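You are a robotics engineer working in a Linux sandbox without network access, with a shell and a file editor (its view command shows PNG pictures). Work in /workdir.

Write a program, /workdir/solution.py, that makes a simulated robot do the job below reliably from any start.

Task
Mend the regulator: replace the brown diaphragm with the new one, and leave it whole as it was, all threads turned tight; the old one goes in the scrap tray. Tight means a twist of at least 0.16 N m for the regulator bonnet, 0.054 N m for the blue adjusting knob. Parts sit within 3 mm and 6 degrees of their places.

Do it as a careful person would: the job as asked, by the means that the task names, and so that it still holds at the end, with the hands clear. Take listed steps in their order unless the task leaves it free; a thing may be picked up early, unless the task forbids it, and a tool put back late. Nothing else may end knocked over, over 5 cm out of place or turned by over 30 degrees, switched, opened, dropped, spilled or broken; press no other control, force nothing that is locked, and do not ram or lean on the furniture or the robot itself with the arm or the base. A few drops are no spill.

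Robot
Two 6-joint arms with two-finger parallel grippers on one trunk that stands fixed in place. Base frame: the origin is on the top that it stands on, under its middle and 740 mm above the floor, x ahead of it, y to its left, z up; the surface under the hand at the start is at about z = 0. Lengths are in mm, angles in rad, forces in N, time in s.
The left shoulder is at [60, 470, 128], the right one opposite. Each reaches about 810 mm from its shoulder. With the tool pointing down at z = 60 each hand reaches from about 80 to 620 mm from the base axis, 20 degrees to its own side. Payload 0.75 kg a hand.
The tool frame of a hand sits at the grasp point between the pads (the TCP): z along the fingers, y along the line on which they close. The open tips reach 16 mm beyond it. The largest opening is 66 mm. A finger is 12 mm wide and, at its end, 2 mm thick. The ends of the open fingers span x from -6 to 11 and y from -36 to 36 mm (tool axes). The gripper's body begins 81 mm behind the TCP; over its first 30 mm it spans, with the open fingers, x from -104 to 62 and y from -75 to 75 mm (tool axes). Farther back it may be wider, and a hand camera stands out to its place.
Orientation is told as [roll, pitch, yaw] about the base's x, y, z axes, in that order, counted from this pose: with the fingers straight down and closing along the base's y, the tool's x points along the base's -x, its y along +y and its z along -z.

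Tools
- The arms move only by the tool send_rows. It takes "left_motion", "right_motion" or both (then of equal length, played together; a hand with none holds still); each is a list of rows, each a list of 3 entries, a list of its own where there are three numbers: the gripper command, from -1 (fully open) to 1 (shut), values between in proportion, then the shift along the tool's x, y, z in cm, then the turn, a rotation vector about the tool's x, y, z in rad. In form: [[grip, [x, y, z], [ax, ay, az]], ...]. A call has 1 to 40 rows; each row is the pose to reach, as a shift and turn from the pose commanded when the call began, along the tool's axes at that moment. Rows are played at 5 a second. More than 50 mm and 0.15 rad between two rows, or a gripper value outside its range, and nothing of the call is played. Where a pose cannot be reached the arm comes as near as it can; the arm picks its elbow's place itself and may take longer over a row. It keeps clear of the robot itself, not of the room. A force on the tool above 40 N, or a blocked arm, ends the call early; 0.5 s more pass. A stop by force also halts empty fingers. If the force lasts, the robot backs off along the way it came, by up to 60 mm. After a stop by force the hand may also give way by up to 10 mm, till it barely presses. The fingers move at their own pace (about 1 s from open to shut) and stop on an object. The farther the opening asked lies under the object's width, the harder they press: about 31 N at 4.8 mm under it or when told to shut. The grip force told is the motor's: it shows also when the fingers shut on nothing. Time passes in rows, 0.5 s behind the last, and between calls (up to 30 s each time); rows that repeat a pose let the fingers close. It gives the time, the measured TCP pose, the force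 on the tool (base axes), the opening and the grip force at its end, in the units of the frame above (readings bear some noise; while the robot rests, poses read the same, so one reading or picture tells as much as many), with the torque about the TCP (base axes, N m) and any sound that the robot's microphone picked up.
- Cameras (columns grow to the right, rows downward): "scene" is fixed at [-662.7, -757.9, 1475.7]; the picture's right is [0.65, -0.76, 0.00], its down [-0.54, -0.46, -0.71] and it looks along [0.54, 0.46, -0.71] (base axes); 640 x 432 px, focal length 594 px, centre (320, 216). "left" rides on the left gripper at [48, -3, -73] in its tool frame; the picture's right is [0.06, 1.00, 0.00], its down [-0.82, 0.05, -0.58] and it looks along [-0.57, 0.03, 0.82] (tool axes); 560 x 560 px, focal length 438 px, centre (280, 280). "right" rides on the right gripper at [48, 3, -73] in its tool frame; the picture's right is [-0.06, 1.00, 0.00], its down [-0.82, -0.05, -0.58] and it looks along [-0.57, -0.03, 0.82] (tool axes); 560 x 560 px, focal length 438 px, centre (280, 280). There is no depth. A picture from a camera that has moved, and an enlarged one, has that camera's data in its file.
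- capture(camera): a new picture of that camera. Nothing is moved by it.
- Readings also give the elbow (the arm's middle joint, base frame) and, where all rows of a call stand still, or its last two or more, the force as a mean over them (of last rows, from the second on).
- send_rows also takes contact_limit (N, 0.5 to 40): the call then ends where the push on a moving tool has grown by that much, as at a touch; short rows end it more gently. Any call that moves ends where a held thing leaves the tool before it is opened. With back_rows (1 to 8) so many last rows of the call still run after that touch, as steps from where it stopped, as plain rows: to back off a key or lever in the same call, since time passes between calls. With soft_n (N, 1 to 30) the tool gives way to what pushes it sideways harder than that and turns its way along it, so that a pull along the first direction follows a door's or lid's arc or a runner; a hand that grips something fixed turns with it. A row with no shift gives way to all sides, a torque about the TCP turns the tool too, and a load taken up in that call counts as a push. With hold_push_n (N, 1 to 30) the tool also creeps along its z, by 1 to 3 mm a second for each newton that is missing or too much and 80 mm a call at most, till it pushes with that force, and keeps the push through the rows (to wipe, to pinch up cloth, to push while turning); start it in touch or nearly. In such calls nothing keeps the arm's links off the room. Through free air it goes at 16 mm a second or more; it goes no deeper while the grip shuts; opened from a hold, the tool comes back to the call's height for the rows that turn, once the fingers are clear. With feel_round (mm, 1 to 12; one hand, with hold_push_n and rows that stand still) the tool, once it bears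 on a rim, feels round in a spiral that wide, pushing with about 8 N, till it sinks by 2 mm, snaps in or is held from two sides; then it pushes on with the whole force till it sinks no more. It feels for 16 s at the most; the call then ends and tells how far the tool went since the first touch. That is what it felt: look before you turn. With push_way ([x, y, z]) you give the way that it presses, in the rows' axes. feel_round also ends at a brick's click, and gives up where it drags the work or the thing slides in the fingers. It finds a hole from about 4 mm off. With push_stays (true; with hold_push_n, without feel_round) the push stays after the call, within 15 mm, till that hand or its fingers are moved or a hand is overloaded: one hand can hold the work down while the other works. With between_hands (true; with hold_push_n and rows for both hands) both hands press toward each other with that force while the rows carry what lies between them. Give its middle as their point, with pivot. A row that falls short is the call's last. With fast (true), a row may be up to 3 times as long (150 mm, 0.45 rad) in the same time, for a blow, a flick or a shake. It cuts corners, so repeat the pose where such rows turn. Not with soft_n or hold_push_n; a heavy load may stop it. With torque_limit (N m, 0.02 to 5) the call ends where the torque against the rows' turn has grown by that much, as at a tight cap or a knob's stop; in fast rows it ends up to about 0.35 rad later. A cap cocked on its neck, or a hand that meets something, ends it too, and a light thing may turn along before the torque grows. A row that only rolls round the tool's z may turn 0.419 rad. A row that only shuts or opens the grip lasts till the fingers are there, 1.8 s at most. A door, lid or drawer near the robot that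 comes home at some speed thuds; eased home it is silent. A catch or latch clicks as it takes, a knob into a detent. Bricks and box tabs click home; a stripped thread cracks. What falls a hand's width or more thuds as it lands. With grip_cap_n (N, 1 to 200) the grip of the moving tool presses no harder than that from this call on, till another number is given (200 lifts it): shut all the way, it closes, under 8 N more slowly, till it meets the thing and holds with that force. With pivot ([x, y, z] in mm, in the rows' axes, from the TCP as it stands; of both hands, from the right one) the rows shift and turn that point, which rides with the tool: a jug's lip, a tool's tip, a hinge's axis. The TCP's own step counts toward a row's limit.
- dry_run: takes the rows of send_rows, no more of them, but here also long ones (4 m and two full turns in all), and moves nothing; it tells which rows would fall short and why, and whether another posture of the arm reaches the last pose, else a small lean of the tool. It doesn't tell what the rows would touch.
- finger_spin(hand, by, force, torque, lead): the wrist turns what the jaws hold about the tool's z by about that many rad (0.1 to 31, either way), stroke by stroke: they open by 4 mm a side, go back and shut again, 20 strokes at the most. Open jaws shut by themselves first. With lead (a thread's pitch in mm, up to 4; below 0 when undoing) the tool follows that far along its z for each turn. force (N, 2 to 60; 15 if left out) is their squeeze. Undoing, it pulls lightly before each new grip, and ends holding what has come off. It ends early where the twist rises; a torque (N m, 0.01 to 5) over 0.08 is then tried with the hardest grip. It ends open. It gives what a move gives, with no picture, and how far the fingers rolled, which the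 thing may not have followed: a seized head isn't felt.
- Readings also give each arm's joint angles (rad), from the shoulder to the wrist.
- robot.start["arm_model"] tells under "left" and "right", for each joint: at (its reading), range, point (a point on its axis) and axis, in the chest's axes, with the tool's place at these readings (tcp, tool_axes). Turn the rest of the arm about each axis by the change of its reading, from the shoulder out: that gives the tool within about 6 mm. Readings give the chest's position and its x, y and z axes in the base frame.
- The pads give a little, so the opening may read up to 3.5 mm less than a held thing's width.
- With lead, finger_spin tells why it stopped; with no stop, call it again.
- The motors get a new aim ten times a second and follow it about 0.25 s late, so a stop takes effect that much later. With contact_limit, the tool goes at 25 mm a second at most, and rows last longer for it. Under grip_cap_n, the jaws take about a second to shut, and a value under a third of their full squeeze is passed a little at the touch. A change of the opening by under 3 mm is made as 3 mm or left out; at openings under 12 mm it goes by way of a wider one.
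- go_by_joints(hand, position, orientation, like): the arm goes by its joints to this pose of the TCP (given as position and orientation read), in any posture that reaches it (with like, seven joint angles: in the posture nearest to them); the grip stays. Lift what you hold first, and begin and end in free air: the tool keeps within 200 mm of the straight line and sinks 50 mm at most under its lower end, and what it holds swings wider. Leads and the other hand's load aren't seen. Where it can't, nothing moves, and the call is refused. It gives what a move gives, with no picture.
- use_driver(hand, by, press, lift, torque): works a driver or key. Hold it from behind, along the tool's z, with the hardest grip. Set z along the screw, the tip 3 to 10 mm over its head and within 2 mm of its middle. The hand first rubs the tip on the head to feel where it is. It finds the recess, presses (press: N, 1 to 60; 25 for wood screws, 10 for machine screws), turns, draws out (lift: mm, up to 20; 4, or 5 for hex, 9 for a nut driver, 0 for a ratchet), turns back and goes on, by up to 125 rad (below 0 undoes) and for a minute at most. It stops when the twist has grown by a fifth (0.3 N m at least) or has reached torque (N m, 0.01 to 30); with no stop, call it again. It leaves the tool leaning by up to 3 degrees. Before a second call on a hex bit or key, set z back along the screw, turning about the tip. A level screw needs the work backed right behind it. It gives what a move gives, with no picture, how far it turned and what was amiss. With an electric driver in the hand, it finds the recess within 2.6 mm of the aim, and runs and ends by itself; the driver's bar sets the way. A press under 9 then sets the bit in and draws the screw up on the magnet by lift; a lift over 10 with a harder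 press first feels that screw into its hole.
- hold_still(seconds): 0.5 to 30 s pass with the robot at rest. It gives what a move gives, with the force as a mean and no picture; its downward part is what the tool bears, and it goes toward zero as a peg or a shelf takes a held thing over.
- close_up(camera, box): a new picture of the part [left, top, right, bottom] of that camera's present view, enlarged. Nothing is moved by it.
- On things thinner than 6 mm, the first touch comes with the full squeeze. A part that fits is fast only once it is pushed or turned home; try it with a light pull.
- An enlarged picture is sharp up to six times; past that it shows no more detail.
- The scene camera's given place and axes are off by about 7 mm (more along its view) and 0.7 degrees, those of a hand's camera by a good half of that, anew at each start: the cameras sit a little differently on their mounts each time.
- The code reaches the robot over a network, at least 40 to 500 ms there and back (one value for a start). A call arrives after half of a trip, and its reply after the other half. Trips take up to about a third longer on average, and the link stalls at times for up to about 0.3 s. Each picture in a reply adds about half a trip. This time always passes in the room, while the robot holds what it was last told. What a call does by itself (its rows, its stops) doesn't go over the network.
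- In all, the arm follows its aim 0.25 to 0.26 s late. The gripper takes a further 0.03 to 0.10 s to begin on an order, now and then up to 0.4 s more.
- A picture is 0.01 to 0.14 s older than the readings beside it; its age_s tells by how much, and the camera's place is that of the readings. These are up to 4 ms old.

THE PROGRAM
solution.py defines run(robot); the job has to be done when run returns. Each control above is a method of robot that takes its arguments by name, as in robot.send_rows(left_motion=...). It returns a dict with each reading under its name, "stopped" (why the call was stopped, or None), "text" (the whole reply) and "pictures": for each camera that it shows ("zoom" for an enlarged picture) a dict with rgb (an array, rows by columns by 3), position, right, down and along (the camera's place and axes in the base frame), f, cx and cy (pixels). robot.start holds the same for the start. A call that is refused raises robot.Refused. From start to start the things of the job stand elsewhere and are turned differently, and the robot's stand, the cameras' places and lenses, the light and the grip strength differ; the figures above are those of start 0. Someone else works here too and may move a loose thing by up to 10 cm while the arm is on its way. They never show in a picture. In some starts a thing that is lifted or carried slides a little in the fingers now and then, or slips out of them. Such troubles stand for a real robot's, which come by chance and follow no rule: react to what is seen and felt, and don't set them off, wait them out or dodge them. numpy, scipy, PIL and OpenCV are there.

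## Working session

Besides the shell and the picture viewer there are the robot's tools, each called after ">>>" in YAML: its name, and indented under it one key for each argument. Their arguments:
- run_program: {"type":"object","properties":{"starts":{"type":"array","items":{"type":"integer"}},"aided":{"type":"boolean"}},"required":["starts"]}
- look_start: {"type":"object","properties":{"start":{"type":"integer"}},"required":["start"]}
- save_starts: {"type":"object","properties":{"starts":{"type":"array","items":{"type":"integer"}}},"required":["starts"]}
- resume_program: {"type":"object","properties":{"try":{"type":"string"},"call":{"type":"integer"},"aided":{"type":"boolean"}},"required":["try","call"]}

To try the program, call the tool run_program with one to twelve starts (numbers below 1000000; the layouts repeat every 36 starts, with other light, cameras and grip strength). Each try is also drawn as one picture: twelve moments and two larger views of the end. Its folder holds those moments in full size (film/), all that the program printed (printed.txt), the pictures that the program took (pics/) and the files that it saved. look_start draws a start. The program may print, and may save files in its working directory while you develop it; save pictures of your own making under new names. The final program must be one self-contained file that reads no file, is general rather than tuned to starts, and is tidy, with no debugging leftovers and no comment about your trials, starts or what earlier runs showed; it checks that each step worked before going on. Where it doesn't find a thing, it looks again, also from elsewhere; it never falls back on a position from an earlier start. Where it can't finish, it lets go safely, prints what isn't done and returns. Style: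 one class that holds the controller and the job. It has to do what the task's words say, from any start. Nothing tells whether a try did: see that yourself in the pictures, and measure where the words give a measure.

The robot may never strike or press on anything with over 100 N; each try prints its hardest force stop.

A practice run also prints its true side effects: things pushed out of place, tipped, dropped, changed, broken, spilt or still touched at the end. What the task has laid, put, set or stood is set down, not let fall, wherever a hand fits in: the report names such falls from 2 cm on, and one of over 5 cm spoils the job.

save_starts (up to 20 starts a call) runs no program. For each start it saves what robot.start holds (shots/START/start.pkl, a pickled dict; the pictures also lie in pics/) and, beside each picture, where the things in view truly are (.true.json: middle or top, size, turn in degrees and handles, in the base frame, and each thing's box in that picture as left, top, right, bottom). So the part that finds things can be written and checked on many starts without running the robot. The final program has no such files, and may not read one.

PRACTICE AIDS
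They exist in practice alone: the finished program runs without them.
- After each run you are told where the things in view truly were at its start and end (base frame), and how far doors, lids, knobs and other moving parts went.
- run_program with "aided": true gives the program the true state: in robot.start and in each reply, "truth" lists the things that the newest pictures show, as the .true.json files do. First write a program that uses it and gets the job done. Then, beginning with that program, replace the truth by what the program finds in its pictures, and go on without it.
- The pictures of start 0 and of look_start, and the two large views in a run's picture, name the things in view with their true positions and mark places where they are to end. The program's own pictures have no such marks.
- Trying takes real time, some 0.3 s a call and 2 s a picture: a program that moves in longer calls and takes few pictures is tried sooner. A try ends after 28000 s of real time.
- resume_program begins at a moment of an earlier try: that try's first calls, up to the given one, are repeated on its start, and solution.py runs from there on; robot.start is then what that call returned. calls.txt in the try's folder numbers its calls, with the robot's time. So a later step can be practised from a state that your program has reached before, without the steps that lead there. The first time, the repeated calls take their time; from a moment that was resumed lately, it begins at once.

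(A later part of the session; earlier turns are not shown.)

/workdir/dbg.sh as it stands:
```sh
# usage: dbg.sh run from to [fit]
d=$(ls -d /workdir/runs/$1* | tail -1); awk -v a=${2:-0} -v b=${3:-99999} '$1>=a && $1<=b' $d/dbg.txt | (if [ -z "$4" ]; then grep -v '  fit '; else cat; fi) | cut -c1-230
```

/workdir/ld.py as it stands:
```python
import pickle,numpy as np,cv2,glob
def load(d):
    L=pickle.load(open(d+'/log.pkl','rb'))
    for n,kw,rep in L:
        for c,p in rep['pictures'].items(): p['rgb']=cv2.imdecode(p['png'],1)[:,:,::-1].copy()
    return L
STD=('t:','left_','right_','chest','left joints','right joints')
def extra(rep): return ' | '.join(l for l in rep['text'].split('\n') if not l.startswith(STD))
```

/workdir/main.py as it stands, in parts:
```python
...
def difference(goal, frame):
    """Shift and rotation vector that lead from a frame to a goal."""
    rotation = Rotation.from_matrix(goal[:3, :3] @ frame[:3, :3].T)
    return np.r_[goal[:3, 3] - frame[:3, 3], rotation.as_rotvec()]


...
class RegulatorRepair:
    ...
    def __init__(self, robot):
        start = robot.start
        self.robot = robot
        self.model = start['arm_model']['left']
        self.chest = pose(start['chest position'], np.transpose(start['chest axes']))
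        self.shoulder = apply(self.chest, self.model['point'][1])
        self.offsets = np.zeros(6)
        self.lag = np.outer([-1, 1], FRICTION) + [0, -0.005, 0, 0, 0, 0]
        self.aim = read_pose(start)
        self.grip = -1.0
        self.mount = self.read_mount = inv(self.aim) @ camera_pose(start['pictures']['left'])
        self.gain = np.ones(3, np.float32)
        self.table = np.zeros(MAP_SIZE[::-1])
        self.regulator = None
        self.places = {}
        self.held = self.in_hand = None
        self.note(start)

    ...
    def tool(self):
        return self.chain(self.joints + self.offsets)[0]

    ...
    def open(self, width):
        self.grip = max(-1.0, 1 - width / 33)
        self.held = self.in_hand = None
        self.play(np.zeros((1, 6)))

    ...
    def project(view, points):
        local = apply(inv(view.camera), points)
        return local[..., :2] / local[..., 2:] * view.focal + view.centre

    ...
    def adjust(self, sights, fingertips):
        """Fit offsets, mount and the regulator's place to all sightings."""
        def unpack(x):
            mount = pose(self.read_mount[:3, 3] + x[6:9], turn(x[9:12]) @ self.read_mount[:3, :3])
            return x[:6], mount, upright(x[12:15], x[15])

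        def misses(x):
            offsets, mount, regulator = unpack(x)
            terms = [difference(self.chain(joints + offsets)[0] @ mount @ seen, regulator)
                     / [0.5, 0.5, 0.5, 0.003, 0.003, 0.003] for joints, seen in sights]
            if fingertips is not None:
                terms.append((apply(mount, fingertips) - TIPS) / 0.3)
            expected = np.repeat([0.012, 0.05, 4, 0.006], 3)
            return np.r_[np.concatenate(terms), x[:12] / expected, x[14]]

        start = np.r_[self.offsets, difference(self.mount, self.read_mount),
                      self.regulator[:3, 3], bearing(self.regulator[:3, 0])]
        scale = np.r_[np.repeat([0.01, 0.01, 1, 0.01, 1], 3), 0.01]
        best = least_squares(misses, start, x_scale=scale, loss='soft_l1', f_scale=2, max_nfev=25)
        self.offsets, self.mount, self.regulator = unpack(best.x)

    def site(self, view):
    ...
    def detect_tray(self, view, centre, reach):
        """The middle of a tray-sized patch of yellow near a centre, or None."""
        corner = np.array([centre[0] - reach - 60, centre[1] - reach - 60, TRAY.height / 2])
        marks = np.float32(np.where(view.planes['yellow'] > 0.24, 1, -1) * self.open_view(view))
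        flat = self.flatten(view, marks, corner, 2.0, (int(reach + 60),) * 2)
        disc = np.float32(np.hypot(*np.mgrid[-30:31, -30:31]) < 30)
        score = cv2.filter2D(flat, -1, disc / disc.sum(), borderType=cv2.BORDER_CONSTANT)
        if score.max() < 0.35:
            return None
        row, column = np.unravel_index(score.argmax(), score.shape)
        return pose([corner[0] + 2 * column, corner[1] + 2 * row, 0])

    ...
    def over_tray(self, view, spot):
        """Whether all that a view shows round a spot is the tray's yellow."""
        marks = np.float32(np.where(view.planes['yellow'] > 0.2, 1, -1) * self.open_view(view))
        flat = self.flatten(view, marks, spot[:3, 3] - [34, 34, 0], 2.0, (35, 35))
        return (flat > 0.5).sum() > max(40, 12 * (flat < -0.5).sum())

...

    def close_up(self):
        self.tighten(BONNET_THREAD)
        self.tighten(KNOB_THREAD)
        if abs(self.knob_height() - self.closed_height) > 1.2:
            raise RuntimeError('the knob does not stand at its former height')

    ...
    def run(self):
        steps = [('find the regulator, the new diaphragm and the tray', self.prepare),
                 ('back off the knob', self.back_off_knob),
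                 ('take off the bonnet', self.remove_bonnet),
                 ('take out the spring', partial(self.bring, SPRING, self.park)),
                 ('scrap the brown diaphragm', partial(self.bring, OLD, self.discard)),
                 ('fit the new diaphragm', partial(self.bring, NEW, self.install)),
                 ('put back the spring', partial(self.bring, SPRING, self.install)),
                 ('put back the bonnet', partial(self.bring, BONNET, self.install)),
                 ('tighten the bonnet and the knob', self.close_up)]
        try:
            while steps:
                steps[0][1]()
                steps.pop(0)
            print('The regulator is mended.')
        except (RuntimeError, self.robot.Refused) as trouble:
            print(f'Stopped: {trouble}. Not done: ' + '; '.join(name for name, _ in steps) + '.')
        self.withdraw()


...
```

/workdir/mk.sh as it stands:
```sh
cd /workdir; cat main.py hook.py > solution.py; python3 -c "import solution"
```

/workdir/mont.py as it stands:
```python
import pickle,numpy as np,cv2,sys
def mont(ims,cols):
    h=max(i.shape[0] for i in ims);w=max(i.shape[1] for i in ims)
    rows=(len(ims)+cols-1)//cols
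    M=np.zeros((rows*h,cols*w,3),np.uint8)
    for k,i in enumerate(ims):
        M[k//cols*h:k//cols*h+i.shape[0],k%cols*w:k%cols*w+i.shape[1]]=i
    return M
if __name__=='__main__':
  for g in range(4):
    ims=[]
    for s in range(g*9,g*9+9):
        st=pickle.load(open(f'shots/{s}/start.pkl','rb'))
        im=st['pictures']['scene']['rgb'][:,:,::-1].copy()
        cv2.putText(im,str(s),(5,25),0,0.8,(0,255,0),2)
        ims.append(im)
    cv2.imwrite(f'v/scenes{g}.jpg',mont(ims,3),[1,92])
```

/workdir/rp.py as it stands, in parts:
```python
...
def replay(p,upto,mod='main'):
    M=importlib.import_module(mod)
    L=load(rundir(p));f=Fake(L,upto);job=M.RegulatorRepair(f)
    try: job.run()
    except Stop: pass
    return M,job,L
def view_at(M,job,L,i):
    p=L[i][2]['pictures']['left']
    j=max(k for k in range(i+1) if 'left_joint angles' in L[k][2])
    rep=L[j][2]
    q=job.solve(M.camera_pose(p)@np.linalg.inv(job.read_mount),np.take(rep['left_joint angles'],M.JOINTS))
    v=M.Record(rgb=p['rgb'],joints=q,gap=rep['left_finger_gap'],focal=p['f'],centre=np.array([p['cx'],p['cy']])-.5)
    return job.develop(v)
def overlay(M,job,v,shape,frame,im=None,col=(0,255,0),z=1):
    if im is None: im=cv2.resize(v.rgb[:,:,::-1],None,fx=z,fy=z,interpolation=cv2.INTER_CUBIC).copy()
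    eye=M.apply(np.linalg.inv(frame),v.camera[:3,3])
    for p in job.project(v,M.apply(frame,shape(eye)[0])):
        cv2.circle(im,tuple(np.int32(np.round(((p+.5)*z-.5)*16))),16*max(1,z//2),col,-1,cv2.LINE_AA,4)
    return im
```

```bash
cd /workdir && python3 - <<'E'
s=open('main.py').read()
s=s.replace("view.planes['yellow'] > 0.24","view.planes['yellow'] > 0.15").replace("view.planes['yellow'] > 0.2,","view.planes['yellow'] > 0.15,")
s=s.replace("""        best = least_squares(misses, start, x_scale=scale, loss='soft_l1', f_scale=2, max_nfev=25)
        self.offsets, self.mount, self.regulator = unpack(best.x)
""","""        for loss in ('soft_l1', 'cauchy'):
            best = least_squares(misses, best, x_scale=scale, loss=loss, f_scale=2, max_nfev=20).x
        self.offsets, self.mount, self.regulator = unpack(best)
""").replace("""        start = np.r_[self.offsets, difference(self.mount, self.read_mount),
                      self.regulator[:3, 3]""","""        best = np.r_[self.offsets, difference(self.mount, self.read_mount),
                     self.regulator[:3, 3]""")
s=s.replace("self.close_up)","self.close_regulator)").replace("def close_up(self)","def close_regulator(self)")
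s=s.replace("        self.regulator = None\n","        self.regulator = self.closed_height = None\n")
open('main.py','w').write(s)
E
sh mk.sh
```

```text
(no output)
```

>>> run_program:
  starts: [8]
  aided: true

```text
start 8: the program ran to its end; ended at 884 s after 694 calls; force stops 5, the hardest at 49 N; side effects: none; picture: runs/025_start8/film.png
truly, at the start (base frame, mm): new diaphragm middle [332.0, 93.0, 9.0], turned -124.0 degrees; regulator bonnet middle [300.0, 270.0, 84.0], turned -90.0 degrees; blue adjusting knob middle [300.0, 270.0, 129.0], turned -90.0 degrees; scrap tray top [214.0, 51.0, 4.0], turned -91.0 degrees; leaflet middle [545.0, 211.0, 133.0], turned -101.0 degrees; red hose plug middle [418.0, -410.0, 9.0], turned -90.0 degrees; red hose middle [325.0, -337.0, 5.0]; red hose plug middle [418.0, -265.0, 9.0], turned -90.0 degrees; scrap tray middle [214.0, 51.0, 15.0], turned -91.0 degrees; blue hose plug middle [418.0, -205.0, 9.0], turned -90.0 degrees; hose chart middle [680.0, -500.0, 148.0], turned -90.0 degrees
truly, at the end (base frame, mm): new diaphragm middle [272.0, 441.0, 9.0], turned -51.0 degrees; green spring middle [225.0, 375.0, 16.0], turned -91.0 degrees; spring button middle [224.0, 376.0, 36.0], turned -92.0 degrees; regulator bonnet middle [166.0, 248.0, 32.0], turned -95.0 degrees; blue adjusting knob middle [166.0, 248.0, 80.0], turned -98.0 degrees; brown diaphragm middle [216.0, 48.0, 13.0], turned -159.0 degrees; scrap tray top [214.0, 51.0, 4.0], turned -91.0 degrees; red hose plug middle [418.0, -410.0, 9.0], turned -90.0 degrees; red hose middle [325.0, -337.0, 5.0]; leaflet middle [545.0, 211.0, 133.0], turned -101.0 degrees; red hose plug middle [418.0, -265.0, 9.0],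 turned -90.0 degrees; blue hose plug middle [418.0, -205.0, 9.0], turned -90.0 degrees; hose chart middle [680.0, -500.0, 148.0], turned -90.0 degrees; work gloves middle [568.0, 676.0, 13.0], turned -170.0 degrees
Stopped: the new diaphragm could not be put in its place. Not done: fit the new diaphragm; put back the spring; put back the bonnet; tighten the bonnet and the knob.
calls 695 t 883.8 cpu 18
```

```bash
cd /workdir && sh dbg.sh 025 30 330 | cut -c1-200 | head -230
```

```text
  30     spot_regulator view -> <[304.4 276.3   0.1] t0.1 y1> 
  32     move -> True n=2 at <[277.  253.8 228.5] t11.7 y-13> err [ 0.3  0.  -0.3] F[-6.2, 6.9, -6.0]
  33     spot_regulator view -> <[305.1 276.    0.6] t3.9 y1> 
  33     find_fingertips (view,view,view,view,view,view,view,view,view,view,view,view) -> [ -0.3  -11.93 109.13] 
  33  < calibrate -> None offsets [ 0.04  0.01  0.15 -2.86 -0.56 -0.27] mount [ 5.16  0.37 -7.16 -0.09  0.39 -0.  ] reg <[304.5 275.8   0.1] t0.0 y0> gain [1.05 1.01 0.95] lag [[-4.0, -12.0, -5.0, 1.0
  33  > search new diaphragm t=84.1
  34     move -> True n=1 at <[276.  253.7 260.2] t0.3 y-13> err [ 0.9 -0.  -0.2] F[3.4, -4.5, -0.9]
  35     move -> True n=1 at <[190.1 270.3 299.2] t0.1 y0> err [-0.1 -0.3  0.8] F[1.4, -1.6, -4.8]
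  36     detect view new diaphragm <[289.2 267.2   0. ] t0.0 y0> 220 -> None 
  37     move -> True n=1 at <[190.   60.6 298.7] t0.2 y0> err [ 0.  -0.6  1.3] F[-4.3, 16.2, -12.6]
  38     detect view new diaphragm <[288.3  58.1   0. ] t0.0 y0> 220 -> <[341.2  98.7  -0.8] t0.7 y0> 
  39     move -> True n=1 at <[253.4 129.9 286.2] t0.7 y-18> err [-1.5  2.   4.1] F[8.5, -15.0, 8.4]
  40     detect view new diaphragm <[341.2  98.7  -0.8] t0.7 y0> 40 -> <[340.9  99.   -1.4] t1.0 y0> 
  40  < search -> None 
  40  > search scrap tray t=100.3
  41     move -> True n=1 at <[188.7 273.3 301.3] t0.4 y0> err [ 1.3 -3.3 -1.3] F[5.4, -6.7, 6.3]
  42     detect view scrap tray <[290.5 271.5   0. ] t0.0 y0> 220 -> <[218.5  59.5   0. ] t0.0 y0> 
  43    !! None left hand out of reach, approached as far as the arm can: row 11 (row 11: the arm would meet the robot's body; short by 5.0 mm and 0.017 rad)
  43     move -> False n=1 at <[141.2 122.  292.4] t0.1 y-33> err [ 0.6 -6.1 -1.2] F[-3.1, 10.7, -8.9]
  45     move -> True n=2 at <[245.2 149.7 294.4] t0.4 y-103> err [-1.8  1.7 -3.3] F[-3.1, 4.5, -2.0]
  46     detect view scrap tray <[218.5  59.5   0. ] t0.0 y0> 40 -> <[220.5  51.5   0. ] t0.0 y0> 
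  46  < search -> None 
  46  > back_off_knob t=114.9
  48     move -> True n=2 at <[305.  271.4 184.1] t0.9 y-0> err [-0.4  4.4  1. ] F[9.3, -7.9, 2.8]
  50      move -> True n=1 at <[304.6 275.  180.3] t0.4 y0> err [-0.1  0.8 -0.2] F[10.3, -6.7, 3.8]
  51      site view -> <[305.1 275.9  -0. ] t0.0 y0> 
  51     knob_height -> 149.30 
  51   > unscrew knob 12.57 t=125.5
  53      roll 3.17 -> True q6 -2.47 T[0.09, 0.29, 0.0] F[7.5, -5.3, 2.7] <[305.1 275.4 179.8] t0.2 y180>
  54      move -> True n=1 at <[305.3 274.3 148. ] t0.3 y180> err [-0.8  1.5 -0.9] F[1.5, -1.6, 4.8]
  58      settle -> True n=4 at <[305.  275.6 146.8] t0.2 y179> err [-0.5  0.2  0.3] F[2.5, -1.8, -3.9]
  59      shut 200 -> None gap 40.6 force 24.3
  60        TRUE blue adjusting knob [300.0, 270.0, 130.0] tilt 0 [110.0, 150.0]
  60      roll -4.19 0.25 -1.00 -> True q6 1.71 T[0.39, 0.69, -0.03] F[5.0, -5.5, -2.1] <[303.6 275.3 147.8] t0.3 y59>
  62      roll 4.20 -> True q6 -2.49 T[0.04, 0.08, -0.01] F[2.9, -2.9, -1.4] <[304.8 276.4 148.2] t0.4 y179>
  62      settle -> True n=0 at <[304.8 276.4 148.2] t0.4 y179> err [-0.3 -0.6 -1.1] F[2.9, -2.9, -1.4]
  63      shut 200 -> None gap 40.3 force 24.1
  64        TRUE blue adjusting knob [300.0, 270.0, 131.0] tilt 0 [111.0, 151.0]
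  64      roll -4.19 0.25 -1.00 -> True q6 1.69 T[0.32, 0.4, -0.05] F[-0.9, 0.0, -6.0] <[303.8 275.9 149.2] t0.5 y58>
  66      roll 4.19 -> True q6 -2.48 T[-0.21, -0.23, 0.02] F[-1.3, -0.9, -3.3] <[304.3 276.4 149.3] t0.5 y179>
  67      settle -> True n=1 at <[304.3 275.3 147.9] t0.4 y179> err [ 0.2  0.5 -0.8] F[-2.0, 2.4, 0.9]
  68      shut 200 -> None gap 40.3 force 24.0
  69        TRUE blue adjusting knob [300.0, 270.0, 132.0] tilt 0 [112.0, 152.0]
  69      roll -4.19 0.25 -1.00 -> True q6 1.70 T[0.24, 0.3, -0.02] F[-4.5, 3.6, 3.4] <[303.5 275.  148.4] t0.5 y59>
  69   < unscrew -> None 
  71      move -> True n=1 at <[304.2 275.8 179. ] t0.3 y59> err [-0.2 -1.3  1.1] F[-0.7, 0.7, -5.6]
  72      move -> True n=1 at <[304.2 275.9 181.3] t0.2 y1> err [ 0.3 -0.1 -1.2] F[2.3, -1.5, -2.8]
  73      site view -> <[304.7 275.7  -0. ] t0.0 y0> 
  73     knob_height -> 152.58 
  73  < back_off_knob -> None 
  73  > remove_bonnet t=169.7
  73   > unscrew bonnet 21.36 t=169.7
  75      roll 3.26 -> True q6 -2.58 T[0.18, 0.24, 0.0] F[3.8, -2.6, 0.4] <[304.8 275.6 182.3] t0.4 y174>
  76      move -> True n=1 at <[304.5 274.7 106.7] t0.2 y174> err [0.1 1.1 0.4] F[1.1, 0.3, 4.0]
  79      settle -> True n=3 at <[304.8 276.4 106.7] t0.7 y174> err [-0.3 -0.6  0.4] F[7.0, -4.4, -1.3]
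  80      shut 200 -> None gap 39.0 force 23.3
  81        TRUE regulator bonnet [300.0, 270.0, 85.0] tilt 0 [53.0, 117.0]
  81        TRUE blue adjusting knob [300.0, 270.0, 133.0] tilt 0 [113.0, 153.0]
  81      roll -4.27 0.25 -1.02 -> True q6 1.70 T[0.26, 0.34, -0.08] F[8.6, -9.0, -4.3] <[302.8 274.1 108.5] t0.7 y58>
  83      roll 4.28 -> True q6 -2.57 T[0.15, 0.08, -0.08] F[2.0, -3.1, -0.3] <[304.4 276.8 109.5] t0.7 y174>
  87      settle -> True n=4 at <[304.3 275.6 106.8] t0.4 y174> err [0.2 0.2 0.3] F[-0.9, 0.9, -0.7]
  88      shut 200 -> None gap 38.4 force 24.0
  89        TRUE regulator bonnet [300.0, 270.0, 86.0] tilt 0 [54.0, 118.0]
  89        TRUE blue adjusting knob [300.0, 270.0, 134.0] tilt 0 [114.0, 154.0]
  89      roll -4.27 0.25 -1.02 -> True q6 1.69 T[0.33, 0.26, -0.08] F[3.1, -3.0, 2.1] <[304.  275.8 107.4] t0.3 y58>
  91      roll 4.27 -> True q6 -2.55 T[-0.26, -0.2, 0.03] F[-2.5, 1.9, -1.0] <[303.7 277.2 107.1] t0.6 y175>
  93      settle -> True n=2 at <[304.3 275.6 106.7] t0.3 y175> err [0.2 0.2 0.4] F[3.1, -2.2, 1.4]
  94      shut 200 -> None gap 38.4 force 23.8
  95        TRUE regulator bonnet [300.0, 270.0, 87.0] tilt 0 [55.0, 119.0]
  95        TRUE blue adjusting knob [300.0, 270.0, 135.0] tilt 0 [115.0, 155.0]
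  95      roll -4.27 0.25 -1.02 -> True q6 1.72 T[0.22, 0.58, 0.01] F[1.5, -0.5, -0.2] <[304.  275.4 107.7] t0.3 y60>
  97      roll 4.30 -> True q6 -2.57 T[-0.18, -0.24, 0.02] F[-2.4, 1.2, -2.2] <[304.4 274.9 107.8] t0.4 y174>
  98      settle -> True n=1 at <[304.2 275.8 106.3] t0.4 y174> err [0.4 0.  0.8] F[-2.8, 2.7, 0.6]
  99      shut 200 -> None gap 38.7 force 24.1
 100        TRUE regulator bonnet [300.0, 270.0, 88.0] tilt 0 [56.0, 120.0]
 100        TRUE blue adjusting knob [300.0, 270.0, 136.0] tilt 0 [116.0, 156.0]
 100      roll -4.27 0.25 -1.02 -> True q6 1.69 T[-0.03, -0.13, -0.08] F[5.2, -3.0, 2.8] <[304.6 276.1 105.9] t0.4 y58>
 102      roll 4.28 -> True q6 -2.56 T[-0.28, -0.18, 0.02] F[-2.4, 2.7, -1.2] <[303.5 277.5 105.5] t0.8 y174>
 103      settle -> True n=1 at <[304.3 276.  106.7] t0.2 y174> err [ 0.2 -0.2  0.4] F[4.7, -2.8, -2.8]
 104      shut 200 -> None gap 38.4 force 24.5
 105        TRUE regulator bonnet [300.0, 270.0, 88.0] tilt 1 [56.0, 121.0]
 105        TRUE blue adjusting knob [300.0, 271.0, 136.0] tilt 1 [116.0, 157.0]
 105      roll -4.27 0.25 -1.02 -> True q6 1.71 T[-0.28, -0.15, 0.08] F[1.5, -1.4, -3.1] <[303.7 275.2 108.3] t0.4 y59>
 105   < unscrew -> None 
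 106       TRUE regulator bonnet [299.0, 272.0, 94.0] tilt 1 [62.0, 127.0]
 106       TRUE blue adjusting knob [299.0, 272.0, 142.0] tilt 1 [122.0, 163.0]
 106     move -> True n=1 at <[302.9 276.9 114. ] t0.3 y68> err [ 0.8 -1.7  1.3] F[2.2, -0.8, -8.5]
 107     inspect -> view in_hand [ 0.35 -0.   52.17] axis [0. 0.] place <[302.7 275.7  61.8] t0.3 y68>
 108       TRUE regulator bonnet [298.0, 273.0, 146.0] tilt 0 [114.0, 178.0]
 108       TRUE blue adjusting knob [298.0, 273.0, 194.0] tilt 0 [174.0, 214.0]
 108     move -> True n=1 at <[302.3 278.1 165.7] t0.2 y68> err [ 0.6 -1.2  1.5] F[0.5, 1.2, -8.5]
 108   > bring bonnet g t=241.8
 109        TRUE brown diaphragm [300.0, 270.0, 66.0] tilt 0 [57.0, 75.0]
 109      inspect -> view in_hand [-1.18 -0.15 51.51] axis [-0.7  0. ] place <[302.8 278.8 114.3] t0.5 y68>
 109    > park bonnet t=241.8
 109       bare_spot bonnet -> <[170. 250.   0.] t0.0 y0> 
 109     > set_down bonnet <[170. 250.   0.] t0.0 y0> t=241.8
 109        grasp_pose bonnet [170. 250.  43.] -> <[170. 250.  53.] t0.0 y-81> 
 110          TRUE regulator bonnet [298.0, 274.0, 148.0] tilt 0 [116.0, 180.0]
 110          TRUE blue adjusting knob [297.0, 274.0, 196.0] tilt 0 [176.0, 216.0]
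 110        move -> True n=1 at <[301.5 279.  167.8] t0.2 y68> err [ 0.8 -0.9  1. ] F[0.9, -0.6, -9.1]
 111          TRUE regulator bonnet [220.0, 259.0, 148.0] tilt 0 [116.0, 181.0]
 111          TRUE blue adjusting knob [220.0, 259.0, 196.0] tilt 0 [176.0, 216.0]
 112          TRUE regulator bonnet [167.0, 249.0, 148.0] tilt 0 [116.0, 180.0]
 112          TRUE blue adjusting knob [167.0, 249.0, 196.0] tilt 0 [176.0, 216.0]
 112        move -> True n=2 at <[171.5 254.4 168.4] t0.3 y-80> err [-1.6 -2.6  0.4] F[5.4, -7.8, 1.4]
 113          TRUE regulator bonnet [165.0, 247.0, 55.0] tilt 0 [23.0, 87.0]
 113          TRUE blue adjusting knob [165.0, 247.0, 103.0] tilt 0 [83.0, 123.0]
 113        move -> True n=1 at <[169.4 251.5  75.2] t0.8 y-81> err [ 0.5  0.2 -1.7] F[0.3, -0.8, 3.1]
 114        inspect -> view in_hand [-1.34  0.06 51.64] axis [-0.9  0.1] place <[170.7 249.4  23.4] t0.2 y-81>
 115          TRUE regulator bonnet [166.0, 247.0, 35.0] tilt 0 [2.0, 67.0]
 115          TRUE blue adjusting knob [165.0, 247.0, 83.0] tilt 0 [62.0, 103.0]
 115        move -> True n=1 at <[169.4 251.7  54.9] t0.9 y-81> err [0.1 0.3 0.7] F[0.9, -1.3, 4.1]
 116          TRUE regulator bonnet [166.0, 247.0, 34.0] tilt 0 [2.0, 66.0]
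 116          TRUE blue adjusting knob [165.0, 247.0, 82.0] tilt 0 [62.0, 102.0]
 116        inspect -> view in_hand [-1.25 -0.1  51.64] axis [-1.   0.2] place <[171.  249.8   2.5] t0.2 y-81>
 117          TRUE regulator bonnet [166.0, 248.0, 32.0] tilt 0 [0.0, 64.0]
 117          TRUE blue adjusting knob [166.0, 248.0, 80.0] tilt 0 [60.0, 100.0]
 120        creep -0.41 [-1.25 -0.1  51.64] -> False n=4 at <[169.6 252.5  52. ] t0.3 y-81> F[-4.2, 6.0, 16.3]
 120     < set_down -> True 
 120     > release bonnet t=264.8
 123        move -> True n=1 at <[172.7 251.3 136.6] t1.3 y-81> err [-2.1  1.5 -2. ] F[1.0, -0.7, -7.9]
 124        detect view bonnet <[169.8 251.    0.4] t0.7 y-81> 40 -> <[171.6 251.1   0.9] t0.1 y-81> 
 124     < release -> (view,<[171.6 251.1   0.9] t0.1 y-81>) 
 124    < park -> True 
 124   < bring -> None 
 124  < remove_bonnet -> None 
 124  > bring spring g t=271.7
 124   > pick spring 0 t=271.7
 125      grasp_pose spring [304.54 275.82  75.1 ] 0 -> <[304.5 275.8  85.1] t0.0 y0> 
 127      move -> True n=2 at <[303.8 274.8 141.8] t0.4 y0> err [ 0.7  1.  -0.7] F[-8.6, 5.9, -2.9]
 128       TRUE green spring [300.0, 270.0, 77.0] tilt 0 [61.0, 93.0]
 128       TRUE spring button [299.0, 271.0, 97.0] tilt 0 [87.0, 107.0]
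 128      detect view spring <[304.5 275.8  61.1] t0.0 y0> 40 -> <[304.9 275.9  61.6] t1.3 y0> 
 128      settle -> True n=0 at <[303.8 274.8 141.8] t0.4 y0> err [ 0.9  1.3 -0.2] F[-8.6, 5.9, -2.9]
 129      move -> True n=1 at <[305.2 277.   87.3] t0.3 y0> err [-0.6 -0.9  0.2] F[1.0, -1.4, 6.2]
 131      settle -> True n=2 at <[305.  275.8  84.9] t0.6 y0> err [-0.3  0.3  0.7] F[5.3, -5.1, -3.6]
 132      detect view spring <[304.9 275.9  61.6] t1.3 y0> 40 -> <[304.8 275.6  62.5] t1.7 y0> 
 137      settle -> True n=5 at <[304.1 276.3  87.1] t0.2 y0> err [ 0.3 -0.4 -0.6] F[-5.4, 4.4, 0.4]
 138      detect view spring <[304.8 275.6  62.5] t1.7 y0> 40 -> <[304.5 275.7  62.4] t1.6 y0> 
 139        TRUE green spring [300.0, 271.0, 77.0] tilt 0 [61.0, 93.0]
 139        TRUE spring button [299.0, 272.0, 97.0] tilt 0 [87.0, 107.0]
 139      shut 12 -> None gap 25.3 force 11.2
 140      inspect -> view in_hand [-0.46  0.01 23.43] axis [1.7 0.7] place <[304.1 277.1  63. ] t1.4 y0>
 140   < pick -> True 
 141       TRUE green spring [300.0, 271.0, 95.0] tilt 0 [79.0, 111.0]
 141       TRUE spring button [300.0, 271.0, 115.0] tilt 0 [105.0, 125.0]
 141     move -> True n=1 at <[304.4 276.7 104.6] t0.6 y1> err [-0.7 -0.1 -0.2] F[0.1, -0.6, -8.5]
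 142     inspect -> view in_hand [-0.74  0.12 24.27] axis [1.5 0.6] place <[305.4 277.   80.5] t1.1 y1>
 142   > park spring t=295.5
 142      bare_spot spring -> <[230. 380.   0.] t0.0 y0> 
 142    > set_down spring <[230. 380.   0.] t0.0 y0> t=295.5
 142       grasp_pose spring [230. 380.  14.] -> <[230. 380.  24.] t0.0 y-11> 
 143         TRUE green spring [301.0, 271.0, 100.0] tilt 0 [84.0, 116.0]
 143         TRUE spring button [300.0, 271.0, 120.0] tilt 0 [110.0, 130.0]
 143       move -> True n=1 at <[304.7 276.3 109.2] t0.5 y1> err [-0.2  0.5  0.5] F[0.3, -0.5, -8.7]
 144         TRUE green spring [226.0, 374.0, 99.0] tilt 1 [82.0, 115.0]
 144         TRUE spring button [226.0, 374.0, 119.0] tilt 1 [108.0, 129.0]
 144       move -> True n=1 at <[229.  378.7 109.1] t1.3 y-11> err [0.9 1.  0.5] F[8.0, -5.8, -1.4]
 145         TRUE green spring [227.0, 374.0, 35.0] tilt 1 [19.0, 52.0]
 145         TRUE spring button [227.0, 375.0, 55.0] tilt 1 [45.0, 66.0]
 145       move -> True n=1 at <[229.5 379.   45.8] t1.5 y-11> err [0.3 0.7 0.4] F[0.4, 0.0, 4.9]
 146         TRUE green spring [227.0, 375.0, 35.0] tilt 1 [19.0, 51.0]
 146       inspect -> view in_hand [-0.53  0.05 24.28] axis [2.1 0.5] place <[229.6 379.3  21.2] t0.6 y-11>
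 147         TRUE green spring [227.0, 374.0, 18.0] tilt 1 [2.0, 35.0]
 147         TRUE spring button [227.0, 374.0, 38.0] tilt 1 [28.0, 49.0]
 147       move -> True n=1 at <[230.  378.5  28.5] t1.7 y-11> err [ 0.3  1.2 -0.2] F[0.7, -0.5, 4.7]
 148       inspect -> view in_hand [-0.48  0.01 24.22] axis [2.1 0.6] place <[229.9 378.6   4.1] t0.5 y-11>
 149         TRUE green spring [225.0, 375.0, 16.0] tilt 0 [0.0, 32.0]
 149         TRUE spring button [225.0, 376.0, 36.0] tilt 0 [26.0, 46.0]
 150         TRUE spring button [224.0, 376.0, 36.0] tilt 0 [26.0, 46.0]
 150       creep -0.38 [-0.48  0.01 24.22] -> True n=2 at <[227.2 379.8  23.4] t3.2 y-11> F[-4.7, 3.3, 4.4]
 150    < set_down -> True 
 150    > release spring t=308.3
 153       move -> True n=1 at <[231.1 377.9  81. ] t2.9 y-11> err [-0.8  0.4  0.1] F[-0.3, -0.5, -7.0]
 154       detect view spring <[226.5 380.3  -0.8] t1.1 y-11> 40 -> <[228.5 379.8   0.4] t1.4 y-11> 
 154    < release -> (view,<[228.5 379.8   0.4] t1.4 y-11>) 
 154   < park -> True 
 154  < bring -> None 
 154  > bring brown diaphragm g t=314.0
 154   > pick brown diaphragm 0 t=314.0
 155      grasp_pose brown diaphragm [304.54 275.82  69.6 ] 0 -> <[304.5 275.8  79.6] t0.0 y0> 
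 156      move -> True n=1 at <[228.9 379.3 103.1] t3.2 y-10> err [ 2.1 -1.2 -1.7] F[1.2, 0.1, -7.3]
 157      move -> True n=1 at <[306.7 275.4 107.6] t0.3 y1> err [-2.2  0.4  1.5] F[-7.8, 6.0, -3.2]
 158      detect view brown diaphragm <[304.5 275.8  57.1] t0.0 y0> 40 -> <[305.  275.6  57.2] t0.7 y0> 
 158      settle -> True n=0 at <[306.7 275.4 107.6] t0.3 y1> err [-1.9  0.2  1.7] F[-7.8, 6.0, -3.2]
 159      move -> True n=1 at <[304.6 274.   82.8] t0.4 y0> err [ 0.2  1.5 -1.1] F[1.0, -0.4, 4.9]
 160      settle -> True n=1 at <[305.2 275.2  80.2] t0.3 y0> err [-0.4  0.4 -0.5] F[1.0, -0.8, 4.1]
 161      detect view brown diaphragm <[305.  275.6  57.2] t0.7 y0> 40 -> <[304.5 275.4  57.9] t2.0 y0> 
 162        TRUE brown diaphragm [300.0, 269.0, 66.0] tilt 0 [57.0, 75.0]
 162      shut 15 -> None gap 13.8 force 14.1
 163      inspect -> view in_hand [ 1.29 -0.28 22.65] axis [-7.2 -0.1] place <[304.4 274.9  56.9] t7.3 y1>
 163   < pick -> True 
 164       TRUE brown diaphragm [299.0, 271.0, 81.0] tilt 0 [72.0, 90.0]
 164     move -> True n=1 at <[304.8 276.1  94.8] t0.7 y1> err [ 0.8 -1.   2.8] F[1.3, -0.1, -8.8]
 165       TRUE brown diaphragm [299.0, 270.0, 81.0] tilt 0 [72.0, 91.0]
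 165     inspect -> view in_hand [ 0.8  -0.11 21.27] axis [-1.1 -0. ] place <[304.1 276.3  73.7] t1.6 y1>
 165   > discard brown diaphragm t=328.5
 165    > set_down brown diaphragm <[220.5  51.5   4. ] t0.0 y0> t=328.5
 165       grasp_pose brown diaphragm [220.47  51.46  16.5 ] -> <[220.2  52.1  27. ] t4.0 y-69> 
 166         TRUE brown diaphragm [215.0, 48.0, 82.0] tilt 4 [72.0, 93.0]
 166       move -> True n=1 at <[222.1  52.3  97.1] t4.0 y-68> err [-1.8 -0.1 -2.8] F[-5.0, 12.9, -2.5]
 167         TRUE brown diaphragm [213.0, 48.0, 54.0] tilt 4 [43.0, 64.0]
 167       move -> True n=1 at <[220.   51.8  68.7] t4.3 y-69> err [ 0.3  0.4 -2.3] F[0.6, -2.0, 5.6]
 168       inspect -> view in_hand [ 0.81 -0.11 21.36] axis [-1.1 -0. ] place <[221.4  51.1  46.9] t3.1 y-69>
 168       over_tray view <[220.5  51.5   4. ] t0.0 y0> -> True 
 169         TRUE brown diaphragm [216.0, 49.0, 17.0] tilt 4 [6.0, 27.0]
 169       move -> True n=1 at <[222.3  52.1  31.5] t4.2 y-68> err [-2.  0. -1.] F[1.2, -2.5, 4.7]
 170       inspect -> view in_hand [ 0.77 -0.11 21.51] axis [-1.   0.1] place <[223.4  51.3   9.8] t3.1 y-68>
 171         TRUE brown diaphragm [215.0, 49.0, 14.0] tilt 4 [4.0, 25.0]
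 172         TRUE brown diaphragm [216.0, 49.0, 14.0] tilt 2 [4.0, 24.0]
 173         TRUE brown diaphragm [216.0, 49.0, 13.0] tilt 1 [4.0, 23.0]
 174         TRUE brown diaphragm [216.0, 48.0, 13.0] tilt 0 [4.0, 22.0]
 177       creep 4.71 [ 0.77 -0.11 21.51] -> False n=7 at <[222.8  51.4  27.5] t3.9 y-68> F[-2.3, 5.7, 8.6]
 177    < set_down -> True 
 177    > release brown diaphragm t=347.9
 180       move -> True n=1 at <[222.6  54.6  52.6] t3.2 y-68> err [-0.6 -1.4  6.4] F[0.3, -1.0, -6.8]
 181       detect view brown diaphragm <[223.   50.8   6. ] t2.8 y-68> 40 -> <[223.9  51.1   5.9] t0.6 y-68> 
 181    < release -> (view,<[223.9  51.1   5.9] t0.6 y-68>) 
 181   < discard -> True 
 181  < bring -> None 
 181  > bring new diaphragm g t=352.4
 181   > pick new diaphragm 0 t=352.4
 182      grasp_pose new diaphragm [340.72  99.17  11.14] 0 -> <[340.7  99.2  21.1] t0.0 y-53> 
 183      move -> True n=1 at <[340.7  98.2  57.3] t0.4 y-53> err [ 0.1  1.  -1.2] F[-6.9, 9.8, -0.2]
 184      move -> True n=1 at <[342.2  98.6  51.6] t0.3 y-53> err [-1.4  0.5 -0.9] F[0.9, -0.4, 3.6]
 185      detect view new diaphragm <[340.9  99.   -1.4] t1.0 y0> 40 -> <[339.8  98.6   0.4] t1.1 y0> 
 186      settle -> True n=1 at <[339.8  99.7  50.2] t0.5 y-53> err [-0.1 -0.9  2.2] F[10.1, -13.0, -1.8]
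 187      move -> True n=1 at <[339.1  97.8  26.4] t0.3 y-53> err [ 0.5  1.  -1.5] F[1.6, -2.0, 4.8]
 189      settle -> True n=2 at <[339.5  98.2  23. ] t0.2 y-53> err [ 0.1  0.6 -0.1] F[2.8, -4.2, 1.5]
```

```bash
cd /workdir && sh dbg.sh 025 190 320 | cut -c1-190 | head -150
```

```text
 190      detect view new diaphragm <[339.8  98.6   0.4] t1.1 y0> 40 -> <[339.7  98.7   0.1] t1.7 y0> 
 191        TRUE new diaphragm [333.0, 94.0, 9.0] tilt 0 [0.0, 18.0]
 191      shut 15 -> None gap 13.8 force 13.8
 192      inspect -> view in_hand [-1.33 -0.14 22.95] axis [ 2.5 -0.1] place <[340.   99.1  -0.2] t2.1 y-53>
 192   < pick -> True 
 193       TRUE new diaphragm [332.0, 96.0, 18.0] tilt 1 [9.0, 28.0]
 193     move -> True n=1 at <[338.2 101.8  32.3] t1.1 y-53> err [ 0.4 -1.9  2.5] F[0.6, -0.7, -8.0]
 194       TRUE new diaphragm [332.0, 96.0, 19.0] tilt 1 [9.0, 28.0]
 194     inspect -> view in_hand [-1.29 -0.13 22.82] axis [ 2.3 -0.1] place <[339.5 100.9   9.6] t1.4 y-53>
 194   > install new diaphragm t=367.8
 195        TRUE new diaphragm [333.0, 95.0, 81.0] tilt 1 [72.0, 91.0]
 195      move -> True n=1 at <[338.8 101.6  95.3] t1.1 y-53> err [-0.6  0.2  0. ] F[1.3, -0.8, -7.7]
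 196        TRUE new diaphragm [298.0, 269.0, 85.0] tilt 2 [75.0, 95.0]
 196      move -> True n=1 at <[302.  275.   98.4] t2.1 y1> err [ 2.2  1.  -1.5] F[9.4, -6.5, -0.2]
 197      inspect -> view in_hand [-0.91 -0.09 22.21] axis [ 1.9 -0.4] place <[302.5 274.8  76.1] t0.4 y1>
 197      site view -> <[305.2 275.7   0.1] t0.0 y0> 
 198        TRUE new diaphragm [300.0, 271.0, 78.0] tilt 2 [68.0, 87.0]
 199        TRUE new diaphragm [301.0, 270.0, 80.0] tilt 1 [70.0, 89.0]
 199      settle -> True n=2 at <[305.4 275.8  93.1] t1.5 y0> err [-0.4  0.1 -0.8] F[7.0, -5.7, -1.1]
 200      inspect -> view in_hand [-0.77 -0.12 21.86] axis [ 1.5 -0.4] place <[305.8 275.4  71.1] t0.1 y0>
 200      site view -> <[304.9 275.5   0. ] t0.0 y0> 
 201        TRUE new diaphragm [302.0, 269.0, 73.0] tilt 2 [63.0, 83.0]
 202        TRUE new diaphragm [301.0, 270.0, 72.0] tilt 2 [62.0, 82.0]
 203        TRUE new diaphragm [301.0, 270.0, 73.0] tilt 2 [63.0, 83.0]
 214      settle -> False n=14 at <[305.5 275.5  86. ] t2.3 y0> err [-0.5  0.1  0.2] F[3.6, -2.2, -0.4]
 215      inspect -> view in_hand [-0.39 -0.23 21.24] axis [ 0.7 -0.3] place <[305.  275.4  64.7] t1.7 y0>
 215      site view -> <[304.7 275.7  -0. ] t0.0 y0> 
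 217        TRUE new diaphragm [301.0, 270.0, 72.0] tilt 2 [62.0, 81.0]
 218        TRUE new diaphragm [301.0, 270.0, 71.0] tilt 2 [61.0, 81.0]
 219        TRUE new diaphragm [301.0, 270.0, 72.0] tilt 2 [62.0, 82.0]
 227        TRUE new diaphragm [301.0, 270.0, 73.0] tilt 2 [63.0, 82.0]
 229      settle -> False n=14 at <[305.7 275.7  85.9] t2.3 y0> err [-0.8  0.2 -0.4] F[-0.3, -0.3, -2.2]
 230      inspect -> view in_hand [-0.01 -0.28 20.45] axis [ 0.  -0.2] place <[304.9 275.4  65.4] t2.3 y0>
 230      site view -> <[304.8 275.6  -0.2] t0.0 y0> 
 231        TRUE new diaphragm [302.0, 269.0, 72.0] tilt 2 [62.0, 82.0]
 232        TRUE new diaphragm [301.0, 270.0, 72.0] tilt 2 [62.0, 82.0]
 234        TRUE new diaphragm [302.0, 270.0, 72.0] tilt 2 [62.0, 82.0]
 236        TRUE new diaphragm [302.0, 269.0, 72.0] tilt 2 [62.0, 82.0]
 239        TRUE new diaphragm [302.0, 270.0, 72.0] tilt 2 [62.0, 82.0]
 240        TRUE new diaphragm [302.0, 270.0, 71.0] tilt 0 [62.0, 80.0]
 241        TRUE new diaphragm [301.0, 270.0, 71.0] tilt 0 [62.0, 80.0]
 242        TRUE new diaphragm [302.0, 269.0, 71.0] tilt 0 [62.0, 81.0]
 243        TRUE new diaphragm [302.0, 270.0, 72.0] tilt 0 [62.0, 81.0]
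 244      settle -> False n=14 at <[306.1 275.4  85.1] t2.4 y0> err [-1.1  0.3 -0.6] F[2.0, -1.6, -4.1]
 245      inspect -> view in_hand [-0.11 -0.33 19.65] axis [ 1.6 -0.1] place <[305.4 275.4  65.4] t1.0 y0>
 245      site view -> <[304.9 275.7   0.1] t0.0 y0> 
 246        TRUE new diaphragm [301.0, 270.0, 71.0] tilt 1 [62.0, 80.0]
 250        TRUE new diaphragm [302.0, 270.0, 71.0] tilt 1 [61.0, 80.0]
 251        TRUE new diaphragm [301.0, 270.0, 71.0] tilt 1 [61.0, 80.0]
 252        TRUE new diaphragm [302.0, 270.0, 71.0] tilt 1 [61.0, 80.0]
 259      settle -> False n=14 at <[306.3 275.7  84.4] t2.7 y0> err [-0.7  0.2 -0.4] F[-3.7, 2.4, -1.2]
 260        TRUE new diaphragm [301.0, 270.0, 70.0] tilt 4 [59.0, 81.0]
 261        TRUE new diaphragm [301.0, 270.0, 69.0] tilt 7 [57.0, 81.0]
 264        TRUE new diaphragm [300.0, 270.0, 68.0] tilt 6 [56.0, 80.0]
 267      creep 59.60 [-0.11 -0.33 19.65] -> False n=8 at <[304.8 275.6  80. ] t3.9 y0> F[-9.1, 6.6, 14.9]
 268      inspect -> view in_hand [ 1.9  -0.28 13.06] axis [2.2 0.3] place <[302.1 275.3  67.1] t1.7 y0>
 269        TRUE new diaphragm [300.0, 270.0, 71.0] tilt 6 [59.0, 83.0]
 269      move -> True n=1 at <[305.  275.5  83.2] t3.6 y0> err [-0.2  0.1  0. ] F[2.5, -1.9, -6.2]
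 269   < install -> False 
 270     inspect -> view in_hand [ 1.73 -0.65 13.3 ] axis [2.4 0.2] place <[302.3 275.2  69.7] t1.3 y0>
 270   > install new diaphragm t=447.3
 271        TRUE new diaphragm [298.0, 272.0, 75.0] tilt 6 [63.0, 87.0]
 271      move -> True n=1 at <[303.2 277.   86.8] t3.9 y0> err [ 1.8 -1.4  1.6] F[0.5, -0.2, -8.3]
 272        TRUE new diaphragm [304.0, 270.0, 76.0] tilt 7 [63.0, 89.0]
 272      move -> True n=1 at <[308.1 275.7  88.2] t2.5 y0> err [-1.3  0.7 -0.9] F[9.6, -7.6, 0.3]
 273      inspect -> view in_hand [-1.16 -0.35 18.55] axis [7.6 0.5] place <[308.4 275.5  69.3] t5.1 y0>
 273      site view -> <[304.7 275.6  -0.1] t0.0 y0> 
 274        TRUE new diaphragm [300.0, 269.0, 76.0] tilt 2 [66.0, 86.0]
 274      settle -> True n=1 at <[305.8 275.   88.2] t7.8 y0> err [0.1 0.9 0.3] F[-8.0, 6.2, -3.2]
 275      inspect -> view in_hand [-0.95 -0.29 18.15] axis [7.2 0.3] place <[304.3 274.9  69.8] t0.6 y0>
 275      site view -> <[304.5 275.6  -0.2] t0.0 y0> 
 276        TRUE new diaphragm [303.0, 271.0, 71.0] tilt 2 [61.0, 80.0]
 277        TRUE new diaphragm [300.0, 270.0, 71.0] tilt 1 [62.0, 81.0]
 278        TRUE new diaphragm [301.0, 269.0, 70.0] tilt 1 [61.0, 80.0]
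 279        TRUE new diaphragm [301.0, 270.0, 70.0] tilt 1 [61.0, 80.0]
 286        TRUE new diaphragm [301.0, 270.0, 70.0] tilt 2 [61.0, 80.0]
 289      settle -> False n=14 at <[306.6 275.1  82.3] t8.5 y-0> err [-0.5  0.5  0. ] F[3.1, -2.9, 1.2]
 290      inspect -> view in_hand [ 1.3   0.02 14.17] axis [3.5 0.6] place <[303.4 275.3  68.2] t5.0 y-0>
 290      site view -> <[304.6 275.5  -0. ] t0.0 y0> 
 291        TRUE new diaphragm [301.0, 270.0, 69.0] tilt 6 [57.0, 80.0]
 292        TRUE new diaphragm [300.0, 270.0, 68.0] tilt 7 [56.0, 80.0]
 293        TRUE new diaphragm [300.0, 270.0, 68.0] tilt 6 [56.0, 80.0]
 298     !! stopped in row 1 (left hand): the force on the tool passed its limit at 46 N (the readings are from after the stop); the commanded pose is now the measured one stops so far: 1, t
 298      settle -> False n=8 at <[305.7 275.1  79.9] t6.1 y-0> err [ 1.4  0.  -1.5] F[0.0, 1.6, 5.5]
 299      inspect -> view in_hand [ 2.2  -0.07 12.63] axis [4.8 0.8] place <[302.6 275.3  67.4] t1.3 y-0>
 299      site view -> <[304.8 275.6  -0.1] t0.0 y0> 
 300     !! stopped in row 2 (left hand): the force on the tool passed its limit at 49 N (the readings are from after the stop); the commanded pose is now the measured one stops so far: 2, t
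 300      settle -> False n=1 at <[305.7 275.1  79.9] t5.2 y-1> err [ 2.7  0.1 -3.3] F[-2.8, 1.3, 4.4]
 301      inspect -> view in_hand [ 2.43 -0.15 12.65] axis [4.1 1. ] place <[302.4 275.5  67.4] t1.1 y-1>
 301      site view -> <[304.8 275.8  -0.1] t0.0 y0> 
 302     !! stopped in row 2 (left hand): the force on the tool passed its limit at 43 N (the readings are from after the stop); the commanded pose is now the measured one stops so far: 3, t
 302        TRUE new diaphragm [300.0, 270.0, 68.0] tilt 7 [57.0, 80.0]
 302      settle -> False n=1 at <[305.8 275.1  79.9] t4.5 y-1> err [ 2.6  0.4 -3.2] F[-0.5, 1.1, 5.0]
 303     !! None stops so far: 3, the hardest at 49 N
 304     !! None stops so far: 3, the hardest at 49 N
 305     !! None stops so far: 3, the hardest at 49 N
 305        TRUE new diaphragm [300.0, 270.0, 68.0] tilt 6 [56.0, 80.0]
 305      creep 59.44 [ 2.43 -0.15 12.65] -> False n=3 at <[305.6 275.   79.7] t3.8 y-1> F[-14.2, 9.7, 27.8]
 306      inspect -> view in_hand [ 2.71 -0.09 12.44] axis [2.2 1.1] place <[302.4 275.1  67.2] t1.5 y-1>
 307     !! None stops so far: 3, the hardest at 49 N
 307        TRUE new diaphragm [302.0, 270.0, 70.0] tilt 6 [59.0, 81.0]
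 307      move -> True n=1 at <[307.1 275.8  81.6] t2.6 y-1> err [-1.5 -0.8  0.9] F[6.1, -4.5, -3.4]
 307   < install -> False 
 308       TRUE new diaphragm [304.0, 271.0, 71.0] tilt 7 [60.0, 83.0]
 308     inspect -> view in_hand [ 0.95 -0.5  15.94] axis [3.7 1. ] place <[308.1 275.8  66.8] t1.9 y-1>
 308   > install new diaphragm t=486.6
 309     !! None stops so far: 3, the hardest at 49 N
 309        TRUE new diaphragm [307.0, 271.0, 76.0] tilt 7 [64.0, 87.0]
 309      move -> True n=1 at <[311.7 276.9  87.3] t1.4 y-1> err [-4.6 -1.2  1.3] F[0.6, 1.0, -8.0]
 310     !! None stops so far: 3, the hardest at 49 N
 310        TRUE new diaphragm [303.0, 272.0, 76.0] tilt 6 [64.0, 87.0]
 310      move -> True n=1 at <[309.  277.5  87.4] t3.6 y1> err [-2.5 -1.5  2.5] F[-7.5, 5.8, -1.8]
 311        TRUE new diaphragm [303.0, 272.0, 76.0] tilt 5 [64.0, 87.0]
 311      inspect -> view in_hand [-0.62 -0.16 19.18] axis [7.4 0.8] place <[308.5 277.8  68. ] t4.3 y0>
 311      site view -> <[304.9 275.7  -0.1] t0.0 y0> 
 312     !! None stops so far: 3, the hardest at 49 N
 312        TRUE new diaphragm [301.0, 270.0, 77.0] tilt 1 [67.0, 87.0]
 312      settle -> True n=1 at <[307.1 275.2  88.7] t7.3 y1> err [-0.3  0.4  0.3] F[-8.2, 5.3, -2.4]
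 313        TRUE new diaphragm [301.0, 269.0, 77.0] tilt 1 [68.0, 87.0]
 313      inspect -> view in_hand [-0.25 -0.18 18.51] axis [6.9 0.3] place <[305.  275.1  70.5] t0.8 y0>
 313      site view -> <[304.9 275.7   0. ] t0.0 y0> 
 314     !! None stops so far: 3, the hardest at 49 N
 314        TRUE new diaphragm [304.0, 267.0, 71.0] tilt 1 [62.0, 81.0]
 315     !! None stops so far: 3, the hardest at 49 N
 315        TRUE new diaphragm [300.0, 271.0, 70.0] tilt 1 [60.0, 80.0]
 316     !! None stops so far: 3, the hardest at 49 N
 316        TRUE new diaphragm [301.0, 270.0, 72.0] tilt 1 [62.0, 82.0]
 316      settle -> True n=3 at <[307.5 275.3  83.5] t6.9 y-0> err [-0.3  0.3 -0.8] F[8.7, -7.0, -0.3]
 317      inspect -> view in_hand [-0.46 -0.23 18.88] axis [7.2 0.3] place <[305.6 275.1  64.7] t0.5 y0>
 317      site view -> <[304.5 275.5   0.1] t0.0 y0> 
 318     !! None stops so far: 3, the hardest at 49 N
 318        TRUE new diaphragm [299.0, 271.0, 72.0] tilt 1 [63.0, 82.0]
 319     !! None stops so far: 3, the hardest at 49 N
 320     !! None stops so far: 3, the hardest at 49 N
 320        TRUE new diaphragm [301.0, 270.0, 71.0] tilt 1 [62.0, 81.0]
```

```bash
cd /workdir && cat > t2.py <<'E'
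from rp import *
from mont import mont
o=[]
for i in (192,194,197,200,215,230):
    M,job,L=replay('025',i)
    v=view_at(M,job,L,i)
    fr=v.tool@job.in_hand
    im=overlay(M,job,v,job.held.outline,fr,z=3)
    c=job.project(v,fr[:3,3])*3
    x,y=map(int,c)
    o.append(im[max(0,y-330):y+270,x-330:x+330])
cv2.imwrite('v/a.jpg',mont(o,3),[1,90])
E
time python3 t2.py
```

```text
real	0m52.307s
user	0m51.428s
sys	0m1.075s
```

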